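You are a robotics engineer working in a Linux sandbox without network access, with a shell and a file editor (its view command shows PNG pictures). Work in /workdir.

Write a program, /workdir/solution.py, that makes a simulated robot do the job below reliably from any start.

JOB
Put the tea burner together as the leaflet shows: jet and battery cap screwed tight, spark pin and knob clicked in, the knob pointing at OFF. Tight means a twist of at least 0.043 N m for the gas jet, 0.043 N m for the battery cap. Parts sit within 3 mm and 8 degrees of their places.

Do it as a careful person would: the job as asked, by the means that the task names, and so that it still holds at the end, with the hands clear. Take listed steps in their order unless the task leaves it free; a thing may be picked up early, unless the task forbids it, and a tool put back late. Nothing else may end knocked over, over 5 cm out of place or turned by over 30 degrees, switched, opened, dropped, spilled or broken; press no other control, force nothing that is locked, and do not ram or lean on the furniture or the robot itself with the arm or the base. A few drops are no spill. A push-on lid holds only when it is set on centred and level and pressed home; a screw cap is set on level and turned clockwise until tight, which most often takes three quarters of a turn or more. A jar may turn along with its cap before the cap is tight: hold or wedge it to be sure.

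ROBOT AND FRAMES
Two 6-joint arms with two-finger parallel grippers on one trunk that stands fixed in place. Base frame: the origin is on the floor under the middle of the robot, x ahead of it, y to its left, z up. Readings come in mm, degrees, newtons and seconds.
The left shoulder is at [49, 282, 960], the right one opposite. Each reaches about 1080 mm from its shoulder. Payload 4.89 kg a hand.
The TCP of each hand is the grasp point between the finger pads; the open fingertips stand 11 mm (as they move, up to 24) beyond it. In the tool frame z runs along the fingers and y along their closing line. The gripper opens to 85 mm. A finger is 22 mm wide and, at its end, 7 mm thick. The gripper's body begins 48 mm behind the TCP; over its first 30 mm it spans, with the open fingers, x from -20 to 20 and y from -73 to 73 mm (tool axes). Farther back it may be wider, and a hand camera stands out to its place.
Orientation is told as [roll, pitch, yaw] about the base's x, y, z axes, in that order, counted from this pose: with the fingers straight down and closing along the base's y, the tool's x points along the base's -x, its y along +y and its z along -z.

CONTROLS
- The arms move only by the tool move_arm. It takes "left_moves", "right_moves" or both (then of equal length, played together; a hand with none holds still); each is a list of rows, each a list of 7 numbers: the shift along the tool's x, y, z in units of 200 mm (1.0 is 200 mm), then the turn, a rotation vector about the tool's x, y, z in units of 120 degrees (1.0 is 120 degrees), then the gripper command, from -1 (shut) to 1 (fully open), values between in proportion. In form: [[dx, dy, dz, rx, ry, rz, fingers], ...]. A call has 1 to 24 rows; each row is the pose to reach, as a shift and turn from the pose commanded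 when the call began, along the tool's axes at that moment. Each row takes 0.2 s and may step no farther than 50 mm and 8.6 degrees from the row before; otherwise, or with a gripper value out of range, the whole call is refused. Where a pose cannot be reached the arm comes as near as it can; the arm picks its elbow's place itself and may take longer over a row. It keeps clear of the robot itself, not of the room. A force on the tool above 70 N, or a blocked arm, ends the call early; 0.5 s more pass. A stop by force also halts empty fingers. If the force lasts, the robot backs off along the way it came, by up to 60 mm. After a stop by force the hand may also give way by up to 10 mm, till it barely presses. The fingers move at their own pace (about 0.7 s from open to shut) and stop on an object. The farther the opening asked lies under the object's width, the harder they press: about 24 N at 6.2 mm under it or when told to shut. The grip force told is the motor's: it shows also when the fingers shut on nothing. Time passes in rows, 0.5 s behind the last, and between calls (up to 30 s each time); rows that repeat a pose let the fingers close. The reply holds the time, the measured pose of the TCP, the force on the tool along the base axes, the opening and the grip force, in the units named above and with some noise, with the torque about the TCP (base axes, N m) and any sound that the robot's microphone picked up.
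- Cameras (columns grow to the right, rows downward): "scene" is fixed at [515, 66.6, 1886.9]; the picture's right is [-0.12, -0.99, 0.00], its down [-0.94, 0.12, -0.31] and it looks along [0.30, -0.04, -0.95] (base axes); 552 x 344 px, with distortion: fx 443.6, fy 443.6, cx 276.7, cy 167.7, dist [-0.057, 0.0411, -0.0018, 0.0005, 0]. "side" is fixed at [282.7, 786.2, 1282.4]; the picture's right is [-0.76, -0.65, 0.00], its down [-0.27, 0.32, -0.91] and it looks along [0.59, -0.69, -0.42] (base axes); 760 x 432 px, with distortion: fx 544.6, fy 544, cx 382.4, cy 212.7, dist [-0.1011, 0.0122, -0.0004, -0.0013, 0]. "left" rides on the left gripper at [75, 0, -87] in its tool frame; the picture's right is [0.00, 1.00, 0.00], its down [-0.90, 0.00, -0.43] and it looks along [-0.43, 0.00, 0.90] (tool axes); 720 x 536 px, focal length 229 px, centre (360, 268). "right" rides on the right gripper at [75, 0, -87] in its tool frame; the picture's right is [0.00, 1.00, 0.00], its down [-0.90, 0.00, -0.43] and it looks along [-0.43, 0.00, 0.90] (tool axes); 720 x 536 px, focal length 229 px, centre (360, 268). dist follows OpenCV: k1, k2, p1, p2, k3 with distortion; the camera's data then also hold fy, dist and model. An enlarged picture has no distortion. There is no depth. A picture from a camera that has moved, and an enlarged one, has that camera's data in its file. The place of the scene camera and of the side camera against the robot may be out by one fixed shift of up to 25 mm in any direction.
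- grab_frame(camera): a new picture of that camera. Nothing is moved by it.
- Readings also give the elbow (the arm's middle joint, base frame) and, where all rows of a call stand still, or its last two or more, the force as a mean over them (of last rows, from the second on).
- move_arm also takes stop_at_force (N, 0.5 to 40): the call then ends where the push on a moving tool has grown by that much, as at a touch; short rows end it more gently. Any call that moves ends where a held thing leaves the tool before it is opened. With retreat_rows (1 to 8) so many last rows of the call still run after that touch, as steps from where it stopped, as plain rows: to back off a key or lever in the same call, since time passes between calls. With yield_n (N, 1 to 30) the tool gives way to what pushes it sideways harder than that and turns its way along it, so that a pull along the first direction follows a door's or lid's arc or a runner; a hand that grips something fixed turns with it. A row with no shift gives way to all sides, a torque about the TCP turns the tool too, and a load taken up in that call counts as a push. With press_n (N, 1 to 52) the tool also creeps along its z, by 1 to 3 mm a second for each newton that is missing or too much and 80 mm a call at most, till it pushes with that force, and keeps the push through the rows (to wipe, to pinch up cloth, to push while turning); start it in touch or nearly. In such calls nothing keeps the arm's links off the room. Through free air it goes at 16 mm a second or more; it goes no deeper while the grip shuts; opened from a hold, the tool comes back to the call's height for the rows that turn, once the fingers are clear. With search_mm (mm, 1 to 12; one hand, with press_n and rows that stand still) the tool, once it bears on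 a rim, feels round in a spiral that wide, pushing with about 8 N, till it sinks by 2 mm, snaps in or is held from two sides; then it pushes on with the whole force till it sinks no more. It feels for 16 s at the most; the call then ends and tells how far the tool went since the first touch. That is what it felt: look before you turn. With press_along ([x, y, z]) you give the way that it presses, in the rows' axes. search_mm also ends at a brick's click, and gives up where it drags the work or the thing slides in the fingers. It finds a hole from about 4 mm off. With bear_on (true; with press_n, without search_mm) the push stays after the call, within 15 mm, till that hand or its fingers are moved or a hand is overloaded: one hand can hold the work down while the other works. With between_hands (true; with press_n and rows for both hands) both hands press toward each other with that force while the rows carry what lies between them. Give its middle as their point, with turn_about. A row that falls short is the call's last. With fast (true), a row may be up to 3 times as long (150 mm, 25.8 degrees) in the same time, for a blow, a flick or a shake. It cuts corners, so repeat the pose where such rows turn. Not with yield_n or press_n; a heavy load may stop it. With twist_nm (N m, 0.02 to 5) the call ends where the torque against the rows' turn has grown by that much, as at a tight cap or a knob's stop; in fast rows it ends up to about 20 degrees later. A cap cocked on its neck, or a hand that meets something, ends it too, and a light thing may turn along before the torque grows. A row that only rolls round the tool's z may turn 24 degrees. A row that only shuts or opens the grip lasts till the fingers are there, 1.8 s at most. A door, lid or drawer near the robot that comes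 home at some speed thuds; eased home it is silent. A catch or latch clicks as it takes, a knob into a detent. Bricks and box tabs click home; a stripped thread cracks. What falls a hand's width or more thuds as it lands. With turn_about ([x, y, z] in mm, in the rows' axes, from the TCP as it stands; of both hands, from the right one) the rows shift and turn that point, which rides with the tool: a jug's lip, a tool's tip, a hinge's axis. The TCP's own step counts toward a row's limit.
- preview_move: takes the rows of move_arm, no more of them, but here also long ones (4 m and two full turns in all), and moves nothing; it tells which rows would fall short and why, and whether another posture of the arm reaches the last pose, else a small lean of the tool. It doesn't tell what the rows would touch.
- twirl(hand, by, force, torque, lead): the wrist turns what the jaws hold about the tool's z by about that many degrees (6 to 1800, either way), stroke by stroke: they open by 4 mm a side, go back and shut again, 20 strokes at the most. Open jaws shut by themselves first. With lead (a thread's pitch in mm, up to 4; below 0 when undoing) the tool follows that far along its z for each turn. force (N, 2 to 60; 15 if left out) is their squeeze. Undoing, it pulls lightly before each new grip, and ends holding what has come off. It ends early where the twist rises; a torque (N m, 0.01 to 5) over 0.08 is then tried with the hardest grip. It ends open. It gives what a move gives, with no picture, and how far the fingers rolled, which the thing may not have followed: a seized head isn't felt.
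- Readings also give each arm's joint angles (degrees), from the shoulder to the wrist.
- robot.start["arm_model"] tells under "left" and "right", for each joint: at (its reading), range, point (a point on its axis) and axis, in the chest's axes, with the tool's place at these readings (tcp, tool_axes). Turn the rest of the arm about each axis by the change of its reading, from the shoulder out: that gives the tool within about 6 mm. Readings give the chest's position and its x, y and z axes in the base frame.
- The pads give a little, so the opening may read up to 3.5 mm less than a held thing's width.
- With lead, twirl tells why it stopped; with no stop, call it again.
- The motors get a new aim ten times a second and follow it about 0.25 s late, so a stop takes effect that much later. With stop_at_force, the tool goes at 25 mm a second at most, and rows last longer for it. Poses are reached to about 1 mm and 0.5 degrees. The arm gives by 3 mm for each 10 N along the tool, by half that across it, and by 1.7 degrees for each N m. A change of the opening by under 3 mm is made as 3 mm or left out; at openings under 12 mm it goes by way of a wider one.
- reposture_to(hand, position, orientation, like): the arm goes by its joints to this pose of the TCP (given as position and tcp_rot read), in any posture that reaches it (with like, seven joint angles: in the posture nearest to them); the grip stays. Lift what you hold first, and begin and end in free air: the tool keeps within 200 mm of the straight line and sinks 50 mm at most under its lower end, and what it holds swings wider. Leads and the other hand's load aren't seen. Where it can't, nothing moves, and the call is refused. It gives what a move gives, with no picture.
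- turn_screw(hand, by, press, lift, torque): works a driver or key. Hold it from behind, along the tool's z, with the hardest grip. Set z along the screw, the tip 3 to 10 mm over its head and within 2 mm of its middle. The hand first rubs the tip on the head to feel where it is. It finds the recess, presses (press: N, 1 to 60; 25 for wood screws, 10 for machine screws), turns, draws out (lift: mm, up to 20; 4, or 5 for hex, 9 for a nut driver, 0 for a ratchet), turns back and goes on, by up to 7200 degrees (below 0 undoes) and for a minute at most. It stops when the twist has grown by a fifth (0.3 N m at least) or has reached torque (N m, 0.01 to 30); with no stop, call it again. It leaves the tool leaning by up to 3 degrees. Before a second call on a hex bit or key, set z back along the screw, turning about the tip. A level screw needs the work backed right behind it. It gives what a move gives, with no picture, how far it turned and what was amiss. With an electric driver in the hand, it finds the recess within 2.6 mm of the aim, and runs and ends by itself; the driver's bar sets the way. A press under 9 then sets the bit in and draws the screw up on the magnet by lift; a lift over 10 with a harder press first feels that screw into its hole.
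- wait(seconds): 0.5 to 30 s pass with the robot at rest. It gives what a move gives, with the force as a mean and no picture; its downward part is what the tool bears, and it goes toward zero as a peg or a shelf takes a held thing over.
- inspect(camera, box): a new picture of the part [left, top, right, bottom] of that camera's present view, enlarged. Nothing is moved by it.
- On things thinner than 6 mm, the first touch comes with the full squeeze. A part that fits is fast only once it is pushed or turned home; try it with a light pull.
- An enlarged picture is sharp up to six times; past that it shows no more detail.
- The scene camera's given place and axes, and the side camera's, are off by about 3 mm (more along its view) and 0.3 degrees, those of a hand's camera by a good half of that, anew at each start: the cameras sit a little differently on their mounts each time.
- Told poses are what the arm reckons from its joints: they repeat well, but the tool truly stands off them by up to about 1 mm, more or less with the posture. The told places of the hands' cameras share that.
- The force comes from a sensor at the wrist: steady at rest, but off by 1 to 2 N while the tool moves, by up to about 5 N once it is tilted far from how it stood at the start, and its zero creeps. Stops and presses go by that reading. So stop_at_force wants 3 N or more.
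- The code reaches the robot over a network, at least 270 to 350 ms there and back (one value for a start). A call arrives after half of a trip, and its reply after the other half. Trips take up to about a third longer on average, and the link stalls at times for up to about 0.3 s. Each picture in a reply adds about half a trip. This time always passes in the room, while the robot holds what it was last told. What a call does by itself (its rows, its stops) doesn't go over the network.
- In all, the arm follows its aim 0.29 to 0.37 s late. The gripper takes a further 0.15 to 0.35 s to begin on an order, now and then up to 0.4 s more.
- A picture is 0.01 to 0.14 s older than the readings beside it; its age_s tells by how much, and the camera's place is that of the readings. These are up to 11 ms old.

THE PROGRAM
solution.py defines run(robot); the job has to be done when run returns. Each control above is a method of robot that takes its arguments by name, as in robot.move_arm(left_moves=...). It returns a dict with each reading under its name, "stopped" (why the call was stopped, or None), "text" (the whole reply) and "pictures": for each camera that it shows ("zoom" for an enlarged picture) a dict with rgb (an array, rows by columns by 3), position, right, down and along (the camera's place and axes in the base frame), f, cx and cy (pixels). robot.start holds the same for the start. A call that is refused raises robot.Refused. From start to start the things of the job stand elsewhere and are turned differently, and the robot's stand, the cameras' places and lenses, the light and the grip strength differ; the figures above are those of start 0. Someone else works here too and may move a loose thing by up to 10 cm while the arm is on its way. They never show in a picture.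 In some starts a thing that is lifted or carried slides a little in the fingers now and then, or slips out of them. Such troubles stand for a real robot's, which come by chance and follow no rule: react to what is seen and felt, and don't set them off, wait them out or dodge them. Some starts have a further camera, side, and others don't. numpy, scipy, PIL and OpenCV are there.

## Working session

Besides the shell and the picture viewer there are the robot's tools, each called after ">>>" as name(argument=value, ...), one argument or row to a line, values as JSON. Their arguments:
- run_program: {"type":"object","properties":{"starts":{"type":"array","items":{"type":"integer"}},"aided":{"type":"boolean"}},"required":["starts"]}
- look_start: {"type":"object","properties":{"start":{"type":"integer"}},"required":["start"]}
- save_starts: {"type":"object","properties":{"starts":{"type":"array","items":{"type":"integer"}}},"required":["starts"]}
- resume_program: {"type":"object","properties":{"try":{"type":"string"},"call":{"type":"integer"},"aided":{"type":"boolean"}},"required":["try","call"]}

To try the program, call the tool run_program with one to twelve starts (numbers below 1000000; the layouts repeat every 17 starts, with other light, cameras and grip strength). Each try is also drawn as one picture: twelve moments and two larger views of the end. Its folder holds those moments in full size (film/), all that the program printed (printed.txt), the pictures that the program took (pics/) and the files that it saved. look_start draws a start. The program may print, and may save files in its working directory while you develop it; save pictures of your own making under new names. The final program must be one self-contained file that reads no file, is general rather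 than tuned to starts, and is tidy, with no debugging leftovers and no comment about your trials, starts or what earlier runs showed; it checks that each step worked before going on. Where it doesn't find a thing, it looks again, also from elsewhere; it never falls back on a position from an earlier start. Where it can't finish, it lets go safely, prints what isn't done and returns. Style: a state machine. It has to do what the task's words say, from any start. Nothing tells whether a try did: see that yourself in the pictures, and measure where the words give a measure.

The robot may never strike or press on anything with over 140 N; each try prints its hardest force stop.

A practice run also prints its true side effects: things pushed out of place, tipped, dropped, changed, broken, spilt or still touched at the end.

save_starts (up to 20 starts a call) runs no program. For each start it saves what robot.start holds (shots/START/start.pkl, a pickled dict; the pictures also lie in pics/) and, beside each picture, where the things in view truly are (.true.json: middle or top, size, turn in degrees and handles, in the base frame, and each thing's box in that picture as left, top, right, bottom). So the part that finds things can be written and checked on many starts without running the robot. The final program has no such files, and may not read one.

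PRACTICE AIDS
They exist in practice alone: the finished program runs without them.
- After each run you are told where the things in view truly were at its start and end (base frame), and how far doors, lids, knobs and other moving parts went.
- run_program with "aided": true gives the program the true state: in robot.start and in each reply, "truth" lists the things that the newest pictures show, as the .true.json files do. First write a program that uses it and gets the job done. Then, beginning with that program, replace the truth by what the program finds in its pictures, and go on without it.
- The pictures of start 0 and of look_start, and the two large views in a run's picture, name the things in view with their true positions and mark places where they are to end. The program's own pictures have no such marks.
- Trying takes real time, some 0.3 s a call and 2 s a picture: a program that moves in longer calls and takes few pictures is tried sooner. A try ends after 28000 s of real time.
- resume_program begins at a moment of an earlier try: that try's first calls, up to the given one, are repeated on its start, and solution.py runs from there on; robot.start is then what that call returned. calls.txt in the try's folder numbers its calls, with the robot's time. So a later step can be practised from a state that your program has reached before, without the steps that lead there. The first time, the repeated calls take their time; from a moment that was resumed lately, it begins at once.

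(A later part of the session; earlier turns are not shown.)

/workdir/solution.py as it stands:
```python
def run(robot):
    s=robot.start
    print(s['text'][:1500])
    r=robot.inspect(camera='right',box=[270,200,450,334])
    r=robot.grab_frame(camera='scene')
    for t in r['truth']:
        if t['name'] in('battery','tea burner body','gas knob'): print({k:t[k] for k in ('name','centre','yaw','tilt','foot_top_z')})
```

```bash
cd /workdir/dev; ls; wc -l p*.py; cat build.sh final.sh mk.sh mr.sh
```

```text
__pycache__
aid.py
build.sh
c1.py
ck.py
core.py
dbg.py
dr.py
dv.py
e1.py
e2.py
e3.py
e4.py
e5.py
ed.py
fake.py
final.py
final.sh
hb.py
kin0.py
lg.py
lib0.py
m1.py
m2.py
m3.py
m4.py
meas.py
mk.sh
mont.py
mr.sh
old
p1_geometry.py
p2_shapes.py
p3_parts.py
p4_vision.py
p5_arm.py
p6_plan.py
p7_survey.py
p8_hunt.py
p9_job.py
resume.py
s1.py
s2.py
s3.py
s4.py
sv.py
sv2.py
sv3.py
sv4.py
t1.py
t10.py
t11.py
t12.py
t13.py
t14.py
t15.py
t16.py
t17.py
t18.py
t19.py
t2.py
t20.py
t3.py
t4.py
t5.py
t6.py
t7.py
t8.py
t9.py
u1.py
u10.py
u11.py
u2.py
u3.py
u4.py
u5.py
u6.py
u7.py
u8.py
u9.py
vs.py
vw.py
x1.py
x2.py
x3.py
x4.py
x5.py
x6.py
x7.py
x8.py
x9.py
   93 p1_geometry.py
  146 p2_shapes.py
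   58 p3_parts.py
  151 p4_vision.py
  271 p5_arm.py
  305 p6_plan.py
  221 p7_survey.py
  148 p8_hunt.py
  568 p9_job.py
 1961 total
cd /workdir/dev; cat p1*.py dbg.py p[2-9]*.py > core.py
# final.sh: the clean program
cd /workdir/dev; python - <<'P'
import glob,re
parts=[''.join(l for l in open(f) if '#DBG' not in l).strip('\n') for f in sorted(glob.glob('p[1-9]_*.py'))]
open('final.py','w').write('\n\n\n'.join(parts)+'\n')
P
python -m py_compile final.py && cp final.py ../solution.py
# mk.sh [experiment.py] [checkpoint.pkl]
cd /workdir/dev; sh build.sh; cat core.py > ../solution.py
if [ -n "$2" ]; then python -c "
import base64,zlib;print('import base64,zlib\nCK=pickle.loads(zlib.decompress(base64.b64decode(%r)))'%base64.b64encode(open('$2','rb').read()))" >> ../solution.py; fi
if [ -n "$1" ]; then cat $1 >> ../solution.py; fi
python -m py_compile ../solution.py
# mr.sh STEPS run:call ...   (resume build holding several checkpoints)
cd /workdir/dev; sh build.sh; cat core.py > ../solution.py; steps=$1; shift
python - $steps "$@" >> ../solution.py <<'P'
import sys,base64
L=[base64.b64encode(open('/workdir/runs/%s/ck_%03d.pkl'%(a.split(':')[0],int(a.split(':')[1])),'rb').read()) for a in sys.argv[2:]]
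print('import base64,zlib\nCKS=[pickle.loads(zlib.decompress(base64.b64decode(b))) for b in %r]'%L)
print('''
def run(robot):
    key=lambda c:sum(norm(np.subtract(c['latest'][h+'_position'],robot.start[h+'_position'])) for h in('left','right'))
    job,state=debug.restore(robot,min(CKS,key=key)); n=len(job.done)+%s
    while state and len(job.done)<n:
        debug.entered(job,state); state=state()
    print('done',job.done[-1:],debug.sb)
'''%sys.argv[1])
P
python -m py_compile ../solution.py
```

```bash
cd /workdir/dev; cat p1*.py p2*.py p3*.py p4*.py
```

```text
"""Puts the tea burner together as its leaflet shows.

Lengths are in mm, angles in degrees, and a pose is a 4 x 4 matrix in the base frame.
"""
import copy
import functools
import itertools
import math
from dataclasses import dataclass, replace

import cv2
import numpy as np
from scipy.spatial.transform import Rotation

# ---------------------------------------------------------------- poses

UP = np.array([0.0, 0.0, 1.0])
FINGERS_DOWN = np.diag([-1.0, 1.0, -1.0, 1.0])
NO_POINTS = np.zeros((0, 3))


def shift(x=0.0, y=0.0, z=0.0):
    pose = np.eye(4)
    pose[:3, 3] = x, y, z
    return pose


def turn(x=0.0, y=0.0, z=0.0):
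    """The pose turned by this rotation vector."""
    pose = np.eye(4)
    pose[:3, :3] = cv2.Rodrigues(np.radians([x, y, z]).astype(float))[0]
    return pose


def turn_of(pose):
    return np.degrees(Rotation.from_matrix(pose[:3, :3]).as_rotvec())


def inv(pose):
    return np.linalg.inv(pose)


def moved(pose, points):
    return np.asarray(points, float) @ pose[:3, :3].T + pose[:3, 3]


def riding(poses, points):
    """The points as each of the poses carries them."""
    return points @ np.swapaxes(poses[..., :3, :3], -1, -2) + poses[..., None, :3, 3]


def turned_about(pose, point, rotation):
    return shift(*point) @ rotation @ shift(*-np.asarray(point, float)) @ pose


def norm(vector):
    return float(np.linalg.norm(vector))


def unit(vectors):
    vectors = np.asarray(vectors, float)
    return vectors / (np.linalg.norm(vectors, axis=-1, keepdims=True) + 1e-12)


def some(items, count):
    """At most so many of the items, evenly spread."""
    return np.asarray(items)[np.linspace(0, len(items) - 1, min(count, len(items))).round().astype(int)]


def wrap(angle, period=360.0):
    return (angle + period / 2) % period - period / 2


def heading(vector):
    return math.degrees(math.atan2(vector[1], vector[0]))


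def angle_between(a, b):
    return math.degrees(math.acos(np.clip(unit(a) @ unit(b), -1.0, 1.0)))


def tilt_of(pose):
    return angle_between(pose[:3, 2], UP)


def swing(a, b):
    """The shortest turn that takes direction a to direction b."""
    axis = np.cross(a, b)
    if norm(axis) < 1e-9:
        axis = np.cross(a, [0.6, 0.8, 0.0])
    return turn(*unit(axis) * angle_between(a, b))


# ---------------------------------------------------------------- shapes

TABLE, BLACK, GREY, YELLOW, RED, BLUE = range(6)


class Shape:
    """A solid as surface points with their paint, sharp edges, and round walls.

    An edge point is four vectors: its place, its tangent and the normals of the faces that meet there.
    """

    def __init__(self, *pieces):
        self.points = np.zeros((0, 3))
        self.paint = np.zeros(0, int)
        self.edges = np.zeros((0, 4, 3))
        self.walls = []
        for piece in pieces:
            self.add(piece.points, piece.paint, piece.edges, piece.walls)

    def add(self, points=(), paint=0, edges=(), walls=()):
        points = np.reshape(points, (-1, 3))
        self.points = np.vstack([self.points, points])
        self.paint = np.concatenate([self.paint, np.broadcast_to(paint, len(points))])
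        self.edges = np.vstack([self.edges, np.reshape(edges, (-1, 4, 3))])
        self.walls += list(walls)
        return self

    @property
    def middle(self):
        return (self.points.min(0) + self.points.max(0)) / 2

    def at(self, pose):
        walls = [(pose @ frame, a, b) for frame, a, b in self.walls]
        return Shape().add(moved(pose, self.points), self.paint, moved_edges(pose, self.edges), walls)

    def around(self, *angles):
        return Shape(*[self.at(turn(z=a)) for a in angles])

    def where(self, keep):
        on_face = keep(self.points)
        return Shape().add(self.points[on_face], self.paint[on_face], self.edges[keep(self.edges[:, 0])], self.walls)

    def outline(self, eye):
        """The edges that face the eye, with the sides of the round walls."""
        facing = (self.edges[:, 2:] * unit(eye - self.edges[:, :1])).sum(2).max(1) > 0
        edges = [self.edges[facing]]
        for frame, (r0, z0), (r1, z1) in self.walls:
            ex, ey, ez = moved(inv(frame), eye)
            cosine = (r0 + (r1 - r0) * (ez - z0) / (z1 - z0)) / max(math.hypot(ex, ey), 1e-6)
            for side in (-1, 1) if abs(cosine) < 1 else ():
                bearing = turn(z=heading([ex, ey]) + side * math.degrees(math.acos(cosine)))
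                normal = [z1 - z0, 0, r0 - r1]
                edges.append(moved_edges(frame @ bearing, edge_line([r0, 0, z0], [r1, 0, z1], normal, normal)))
        return np.vstack(edges)


def moved_edges(pose, edges):
    edges = edges @ pose[:3, :3].T
    edges[:, 0] += pose[:3, 3]
    return edges


def spaced(a, b, step):
    a, b = np.asarray(a, float), np.asarray(b, float)
    count = max(1, math.ceil(norm(b - a) / step))
    return a + np.outer((np.arange(count) + 0.5) / count, b - a)


def edge_line(a, b, *normals):
    return np.stack(np.broadcast_arrays(spaced(a, b, 0.8), unit(np.subtract(b, a)), *unit(normals)), 1)


def circle(radius, z, step):
    a = np.linspace(0, 2 * np.pi, max(8, math.ceil(2 * np.pi * radius / step)), endpoint=False)
    return np.stack([radius * np.cos(a), radius * np.sin(a), np.full(len(a), float(z))], 1)


def lathe(paint, *profile, step=0.7):
    """A profile of (radius, height) corners turned round z; an outer wall runs upward."""
    shape = Shape()
    faces = {}
    for a, b in zip(profile, profile[1:]):
        shape.add(np.vstack([circle(r, z, step) for r, z in [a, *spaced(a, b, step), b]]), paint)
        if b[1] > a[1] + 1.5:
            shape.add(walls=[(np.eye(4), a, b)])
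        for corner in (a, b):
            faces.setdefault(corner, []).append(unit([b[1] - a[1], a[0] - b[0]]))
    for (r, z), normals in faces.items():
        if r > 0:
            rim = circle(r, z, 0.8)
            outward = unit(rim * [1, 1, 0])
            sides = [n[0] * outward + n[1] * UP for n in (normals[0], normals[-1])]
            shape.add(edges=np.stack([rim, np.cross(UP, outward), *sides], 1))
    return shape


def prism(paint, corners, z0, z1, step=0.7, upright_edges=True):
    """A convex outline, counterclockwise, drawn up from z0 to z1."""
    shape = Shape()
    corners = np.array(corners, float)
    ends = np.roll(corners, -1, 0)
    normals = unit(np.cross(np.pad(ends - corners, ((0, 0), (0, 1))), UP))
    spans = [spaced([a], [b], step)[:, 0] for a, b in zip(corners.min(0), corners.max(0))]
    face = np.stack(np.meshgrid(*spans), -1).reshape(-1, 2)
    heights = np.linspace(z0, z1, math.ceil((z1 - z0) / step) + 1)
    for a, b, normal, before in zip(corners, ends, normals, np.roll(normals, 1, 0)):
        face = face[(face - a) @ normal[:2] <= 0]
        side = np.vstack([a, spaced(a, b, step)])
        shape.add(np.column_stack([np.tile(side, (len(heights), 1)), np.repeat(heights, len(side))]), paint)
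        shape.add(edges=edge_line((*a, z0), (*b, z0), normal, -UP))
        shape.add(edges=edge_line((*a, z1), (*b, z1), normal, UP))
        if upright_edges:
            shape.add(edges=edge_line((*a, z0), (*a, z1), normal, before))
    for z in (z0, z1):
        shape.add(np.column_stack([face, np.full(len(face), float(z))]), paint)
    return shape


def box(paint, x0, x1, y0, y1, z0, z1, step=0.7):
    return prism(paint, [(x0, y0), (x1, y0), (x1, y1), (x0, y1)], z0, z1, step)


def soft_box(paint, x, y, z0, z1, radius):
    """A box round the z axis whose edges are rounded, so that only its outline shows."""
    shape = Shape()
    x, y, z1 = x - radius, y - radius, z1 - radius
    for a, b, c in radius * np.vstack([np.eye(3), [0.55] * 3]):
        shape.add(box(paint, -x - a, x + a, -y - b, y + b, z0, z1 + c).points, paint)
    corners = np.array([(x, y, z1), (-x, y, z1), (-x, -y, z1), (x, -y, z1)])
    for corner, following in zip(corners, np.roll(corners, 1, 0)):
        for end in (following, [*corner[:2], z0 + radius]):
            shape.add(walls=[(shift(*corner) @ swing(UP, end - corner), (radius, 0), (radius, norm(end - corner)))])
    return shape


def hexagon(across_flats):
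    return [moved(turn(z=a), [across_flats / math.sqrt(3), 0, 0])[:2] for a in range(30, 390, 60)]


def rounded(x0, x1, y0, y1, radius):
    middles = [(x1 - radius, y1 - radius), (x0 + radius, y1 - radius),
               (x0 + radius, y0 + radius), (x1 - radius, y0 + radius)]
    return [moved(shift(*m) @ turn(z=90 * k + a), [radius, 0, 0])[:2]
            for k, m in enumerate(middles) for a in (0, 30, 60, 90)]


# ---------------------------------------------------------------- the things of the job
# Each shape stands on z = 0. The body's origin is under its burner, and x points to its back.

DECK = 70.0
PIN_SOCKET = (36.0, 0.0)
VALVE = (-133.0, -60.0)
BATTERY_TUBE = (-133.0, 65.0)
DIAGONALS = (45, 135, 225, 315)

BODY = Shape(
    prism(GREY, rounded(-169.3, 100.7, -115, 115, 12.5), 8, DECK, 1.4, upright_edges=False),
    lathe(YELLOW, (6, 0), (6, 27), (0, 27)).at(shift(100, -70, 32) @ turn(y=90)),
    Shape(
        lathe(GREY, (15.9, 0), (15.9, 2.2), (15.1, 3), (9, 3)),
        lathe(YELLOW, (9, 3), (9, 12.2), (8.2, 13), (2.8, 13), (2.8, 16.5), (2, 18.3), (0, 18.3)),
        lathe(BLACK, (6.5, 0.6), (6.5, 8.3), (3.2, 8.3), (2.3, 7.4)).at(shift(*PIN_SOCKET)),
        lathe(GREY, (7.8, 0), (7.8, 4.8), (5.3, 4.9), (4.4, 4)).at(shift(78)).around(*DIAGONALS),
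        lathe(GREY, (8, 0), (8, 7.3), (7.1, 8.3), (3, 8.3)).at(shift(*VALVE)),
        lathe(YELLOW, (3, 8.3), (3, 19), (2.1, 20.2), (0, 20.2)).at(shift(*VALVE)),
        lathe(BLACK, (10.5, 0), (10.5, 12), (8.8, 12), (7.8, 11), (7.8, 0)).at(shift(*BATTERY_TUBE)),
    ).at(shift(z=DECK)))

SHAPES = {
    'body': BODY,
    'gas jet': Shape(
        prism(YELLOW, hexagon(14.2), 0, 10), prism(YELLOW, hexagon(9.6), 10, 11.5).where(lambda p: p[:, 2] > 11.4),
        Shape().add(edges=edge_line((7.1, 4.1, 10), (4.8, 2.8, 11.5), UP, UP)).around(*range(0, 360, 60)),
        lathe(BLACK, (0.7, 11.5), (0, 11.5))),
    'drip ring': Shape(
        lathe(GREY, (53, 0), (63.5, 5.5), (65.5, 16), (63.2, 16), (61.3, 8), (52.4, 2.4), (16.8, 2.4))
        .where(lambda p: np.hypot(p[:, 0] - PIN_SOCKET[0], p[:, 1]) > 7.3),
        lathe(GREY, (7.3, 2.4), (7.2, 2.4)).at(shift(*PIN_SOCKET))),
    'spark pin': Shape(
        lathe(GREY, (0, 0), (1.75, 0), (1.75, 7), (5, 7), (5, 32), (4, 33), (1, 33), (1, 39), (0, 39))),
    'burner cup': lathe(GREY, (9.5, 0), (15, 0), (15, 11.5), (29, 22), (29, 33), (26, 33), (25, 32), (25, 25),
                        (9.5, 25), (9.5, 0)),
    'flame ring': lathe(YELLOW, (18, 0), (24.4, 0), (24.4, 6), (29, 6), (29, 16), (19, 16), (18, 15), (18, 0)),
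    'burner cap': lathe(BLACK, (0, 0), (17.2, 0), (17.2, 6), (27, 6), (27, 11), (0, 12)),
    'pan support': Shape(
        lathe(BLACK, (74.5, 9), (81.5, 9), (81.5, 16), (74.5, 16), (74.5, 9)),
        Shape(lathe(BLACK, (0, 0), (3.3, 0), (3.3, 9)).at(shift(78)), box(BLACK, 73, 83, -2.5, 2.5, 16, 52),
              box(BLACK, 37.5, 83, -2.5, 2.5, 52, 64)).around(*DIAGONALS)),
    'trivet': Shape(
        lathe(GREY, (45, 7), (52, 7), (52, 13), (45, 13), (45, 7)),
        box(GREY, 15.5, 51, -2.3, 2.3, 11, 21).around(0, 90, 180, 270),
        Shape(box(GREY, 45, 52, 3.5, 8, 0, 7), box(GREY, 45, 52, -8, -3.5, 0, 7)).around(*DIAGONALS)),
    'knob collar': lathe(RED, (8.5, 0), (24, 0), (24, 8), (9.3, 8), (8.5, 7), (8.5, 0)),
    'gas knob': Shape(lathe(BLACK, (0, 0), (19, 0), (19, 8), (0, 8)), soft_box(BLACK, 18.8, 5.8, 8, 25.4, 2.8),
                      box(GREY, 3, 17, -1.5, 1.5, 26, 26.1)),
    'battery': Shape(lathe(BLUE, (0, 0), (7.1, 0), (7.1, 34)), lathe(YELLOW, (7.1, 34), (7.1, 49), (2.7, 49)),
                     lathe(GREY, (2.7, 49), (2.7, 50), (0, 50))),
    'battery cap': lathe(BLACK, (0, 19), (11, 19), (11, 0.8), (11.8, 0), (15, 0), (15, 22), (13, 24), (0, 24)),
    'block': Shape(box(YELLOW, -50, 50, -25, 25, 0, 22).where(lambda p: np.hypot(p[:, 0] + 26, p[:, 1]) > 7.5),
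                   lathe(YELLOW, (7.6, 22), (7.5, 22)).at(shift(-26)),
                   lathe(YELLOW, (2.5, 22), (2.4, 22)).at(shift(26))),
}


# ---------------------------------------------------------------- fitting shapes to pictures

class View:
    """A picture with its camera; the camera's x is right, y is down and z is along."""

    def __init__(self, picture, camera, fingers=NO_POINTS):
        self.rgb = np.ascontiguousarray(picture['rgb'])
        self.height, self.width = self.rgb.shape[:2]
        self.focal = float(picture['f'])
        self.centre = np.array([picture['cx'] - 0.5, picture['cy'] - 0.5])
        if camera is None: #DBG
            camera = np.eye(4); camera[:3, :3] = np.array([picture['right'], picture['down'], picture['along']], float).T; camera[:3, 3] = picture['position'] #DBG
        self.axes, self.eye = camera[:3, :3].T, camera[:3, 3]
        self.tone = np.log(cv2.GaussianBlur(self.rgb.astype(np.float32), (0, 0), 0.8) + 20)
        self.fingers = fingers
        self.cell, self.screen = 1.0, 1e6

    def project(self, points):
        """Pixels and depths of points."""
        local = (points - self.eye) @ self.axes.T
        depth = np.maximum(local[..., 2], 1.0)
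        return self.centre + self.focal * local[..., :2] / depth[..., None], depth

    def inside(self, pixels, margin=0):
        return np.all((pixels >= margin) & (pixels <= [self.width - 1 - margin, self.height - 1 - margin]), -1)

    def depth_map(self, cloud, fatten):
        pixels, depth = self.project(cloud)
        keep = self.inside(pixels) & (depth > 1)
        columns, rows = (pixels[keep] / self.cell).astype(int).T
        nearest = np.full((int(self.height / self.cell) + 1, int(self.width / self.cell) + 1), 1e6, np.float32)
        np.minimum.at(nearest, (rows, columns), depth[keep].astype(np.float32))
        return cv2.erode(nearest, np.ones((2 * fatten + 1,) * 2, np.uint8))

    def toward(self, pose, past=()):
        """This view, made ready to look at a thing that the fingers and the clouds may hide."""
        view = copy.copy(self)
        view.cell = float(np.clip(self.focal / self.project(pose[:3, 3])[1], 1.0, 20.0))
        view.screen = np.minimum(view.depth_map(self.fingers, 2), view.depth_map(np.vstack([NO_POINTS, *past]), 1))
        return view

    def shows(self, points, solid):
        """Which points are in the picture, and hidden neither by the solid nor by anything else."""
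        pixels, depth = self.project(points)
        nearest = np.minimum(self.depth_map(solid, 0), self.screen)
        columns, rows = np.clip((pixels / self.cell).astype(int), 0, np.subtract(nearest.shape[::-1], 1)).T
        return self.inside(pixels, 4) & (depth < nearest[rows, columns] + 1.5)

    def visible_edges(self, shape, pose):
        edges = moved_edges(pose, shape.outline(moved(inv(pose), self.eye)))
        edges = edges[np.abs((unit(edges[:, 0] - self.eye) * edges[:, 1]).sum(1)) < 0.95]
        return edges[self.shows(edges[:, 0] + 1.2 * unit(edges[:, 2] + edges[:, 3]), moved(pose, shape.points))]


class EdgeScan:
    """The strength of the picture's edges along the normal of each visible model edge."""

    def __init__(self, view, edges, pivot, motions, reach):
        points, tangents = edges[:, 0], edges[:, 1]
        pixels, depth = view.project(points)
        along = (view.project(points + 0.1 * tangents)[0] - pixels) * 10
        normals = unit(along)[:, ::-1] * [1, -1]
        self.scale = view.focal / np.median(depth)
        self.step = max(0.5, self.scale / 8)
        self.half = int(reach * self.scale / self.step) + 8
        self.offsets = np.arange(-self.half, self.half + 1) * self.step
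        grid = (pixels[:, None] + self.offsets[None, :, None] * normals[:, None]).astype(np.float32)
        tone = cv2.remap(view.tone, grid[..., 0], grid[..., 1], cv2.INTER_LINEAR, borderMode=cv2.BORDER_REPLICATE)
        lag = max(1, round(1.0 / self.step))
        slope = np.linalg.norm(np.roll(tone, -lag, 1) - np.roll(tone, lag, 1), axis=2)
        slope[:, :lag] = slope[:, -lag:] = 0
        side = 3 * lag
        ridge = np.maximum(slope - 0.5 * np.minimum(np.roll(slope, side, 1), np.roll(slope, -side, 1)), 0)
        before, after = np.roll(slope, 1, 1), np.roll(slope, -1, 1)
        peak, bend = (slope > before) & (slope >= after), np.maximum(2 * slope - before - after, 1e-6)
        self.peak_weight = (ridge ** 2 / (ridge ** 2 + 0.15 ** 2)).astype(np.float32) * peak
        self.peak_at = self.offsets + self.step * peak * (after - before) / (2 * bend)
        nudged = [points + 0.05 * (m[:3] + np.cross(np.radians(m[3:]), points - pivot)) for m in motions]
        self.gain = np.stack([((view.project(places)[0] - pixels) * normals).sum(1) * 20 for places in nudged], 1)

    def scores(self, trials, blur):
        """Mean edge strength for each row of trial motions."""
        width = 2 * int(blur * self.scale / self.step) + 1
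        strength = cv2.blur(cv2.dilate(self.peak_weight, np.ones((1, width), np.uint8)), (width, 1))
        at = np.clip(np.rint(trials @ self.gain.T / self.step).astype(int) + self.half, 0, 2 * self.half)
        return strength[np.arange(len(strength)), at].mean(1)

    def pull(self, motion, softness):
        """For each edge point, how firmly and to what offset the picture draws it."""
        sigma = max(softness * self.scale, 0.6)
        weight = self.peak_weight * np.exp(-0.5 * ((self.peak_at - (self.gain @ motion)[:, None]) / sigma) ** 2)
        total = weight.sum(1)
        return total / (total + 0.15) / sigma ** 2, (weight * self.peak_at).sum(1) / (total + 1e-9), total


def motions_of(frame=np.eye(4), **spreads):
    """Free motions along (x, y, z) and about (a, b, c) a frame's axes, each as long as its expected size."""
    rows = np.zeros((len(spreads), 6))
    for row, (name, spread) in zip(rows, spreads.items()):
        k = 'xyzabc'.index(name)
        row[k // 3 * 3:k // 3 * 3 + 3] = frame[:3, k % 3] * spread
    return rows


def fit_shape(views, shape, pose, motions, search=0, pivot=None, most=700):
    """Moves a shape by the free motions till its edges lie on the pictures'.

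    The first `search` motions are tried over their whole range before all are refined.
    Returns the pose and the share of the visible edges that the pictures bear out.
    """
    pivot = moved(pose, shape.points.mean(0)) if pivot is None else pivot
    radius = np.linalg.norm(moved(pose, shape.edges[:, 0]) - pivot, axis=1).mean()
    travel = np.linalg.norm(motions[:, :3], axis=1) + np.radians(np.linalg.norm(motions[:, 3:], axis=1)) * radius
    total = np.zeros(len(motions))

    def posed(amounts):
        motion = amounts @ motions
        return shift(*motion[:3]) @ turned_about(pose, pivot, turn(*motion[3:]))

    def scan(reach):
        seen = [(view, view.visible_edges(shape, posed(total))) for view in views]
        return [EdgeScan(view, some(edges, most), pivot + (total @ motions)[:3], motions, reach)
                for view, edges in seen if len(edges) >= 20]

    span = 1.0
    while search and span * travel[:search].max() > 0.8:
        scans = scan(span * norm(travel[:search]))
        if not scans:
            return pose, 0.0
        count = {1: 12, 2: 12, 3: 7}.get(search, 3)
        grain = max(span * travel[:search].max() / count, 0.4)
        axes = [np.linspace(-span, span, 2 * math.ceil(span * t / grain) + 1) for t in travel[:search]]
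        trials = np.stack(np.meshgrid(*axes), -1).reshape(-1, search)
        trials = np.pad(trials, ((0, 0), (0, len(motions) - search)))
        score = np.mean([edges.scores(trials, grain * 0.6) for edges in scans], 0)
        total += trials[np.argmax(score - 0.01 * ((trials + total) ** 2).sum(1))]
        span *= 0.35 if grain > 0.4 else 0.0
    for softness in ((0.8, 0.5), (0.35, 0.25)):
        scans = scan(3.0)
        if not scans:
            return pose, 0.0
        step, gain = np.zeros(len(motions)), np.vstack([edges.gain for edges in scans])
        for soft in np.repeat(softness, 8):
            weight, target, _ = np.hstack([edges.pull(step, soft) for edges in scans])
            weight *= min(1.0, 40 * len(scans) / len(weight))
            stiffness = gain.T @ (gain * weight[:, None]) + np.eye(len(motions))
            step = np.linalg.solve(stiffness, gain.T @ (weight * target) - total)
        total += step
    return posed(total), float(np.minimum(np.hstack([edges.pull(step, 0.4)[2] for edges in scans]), 1).mean())
```

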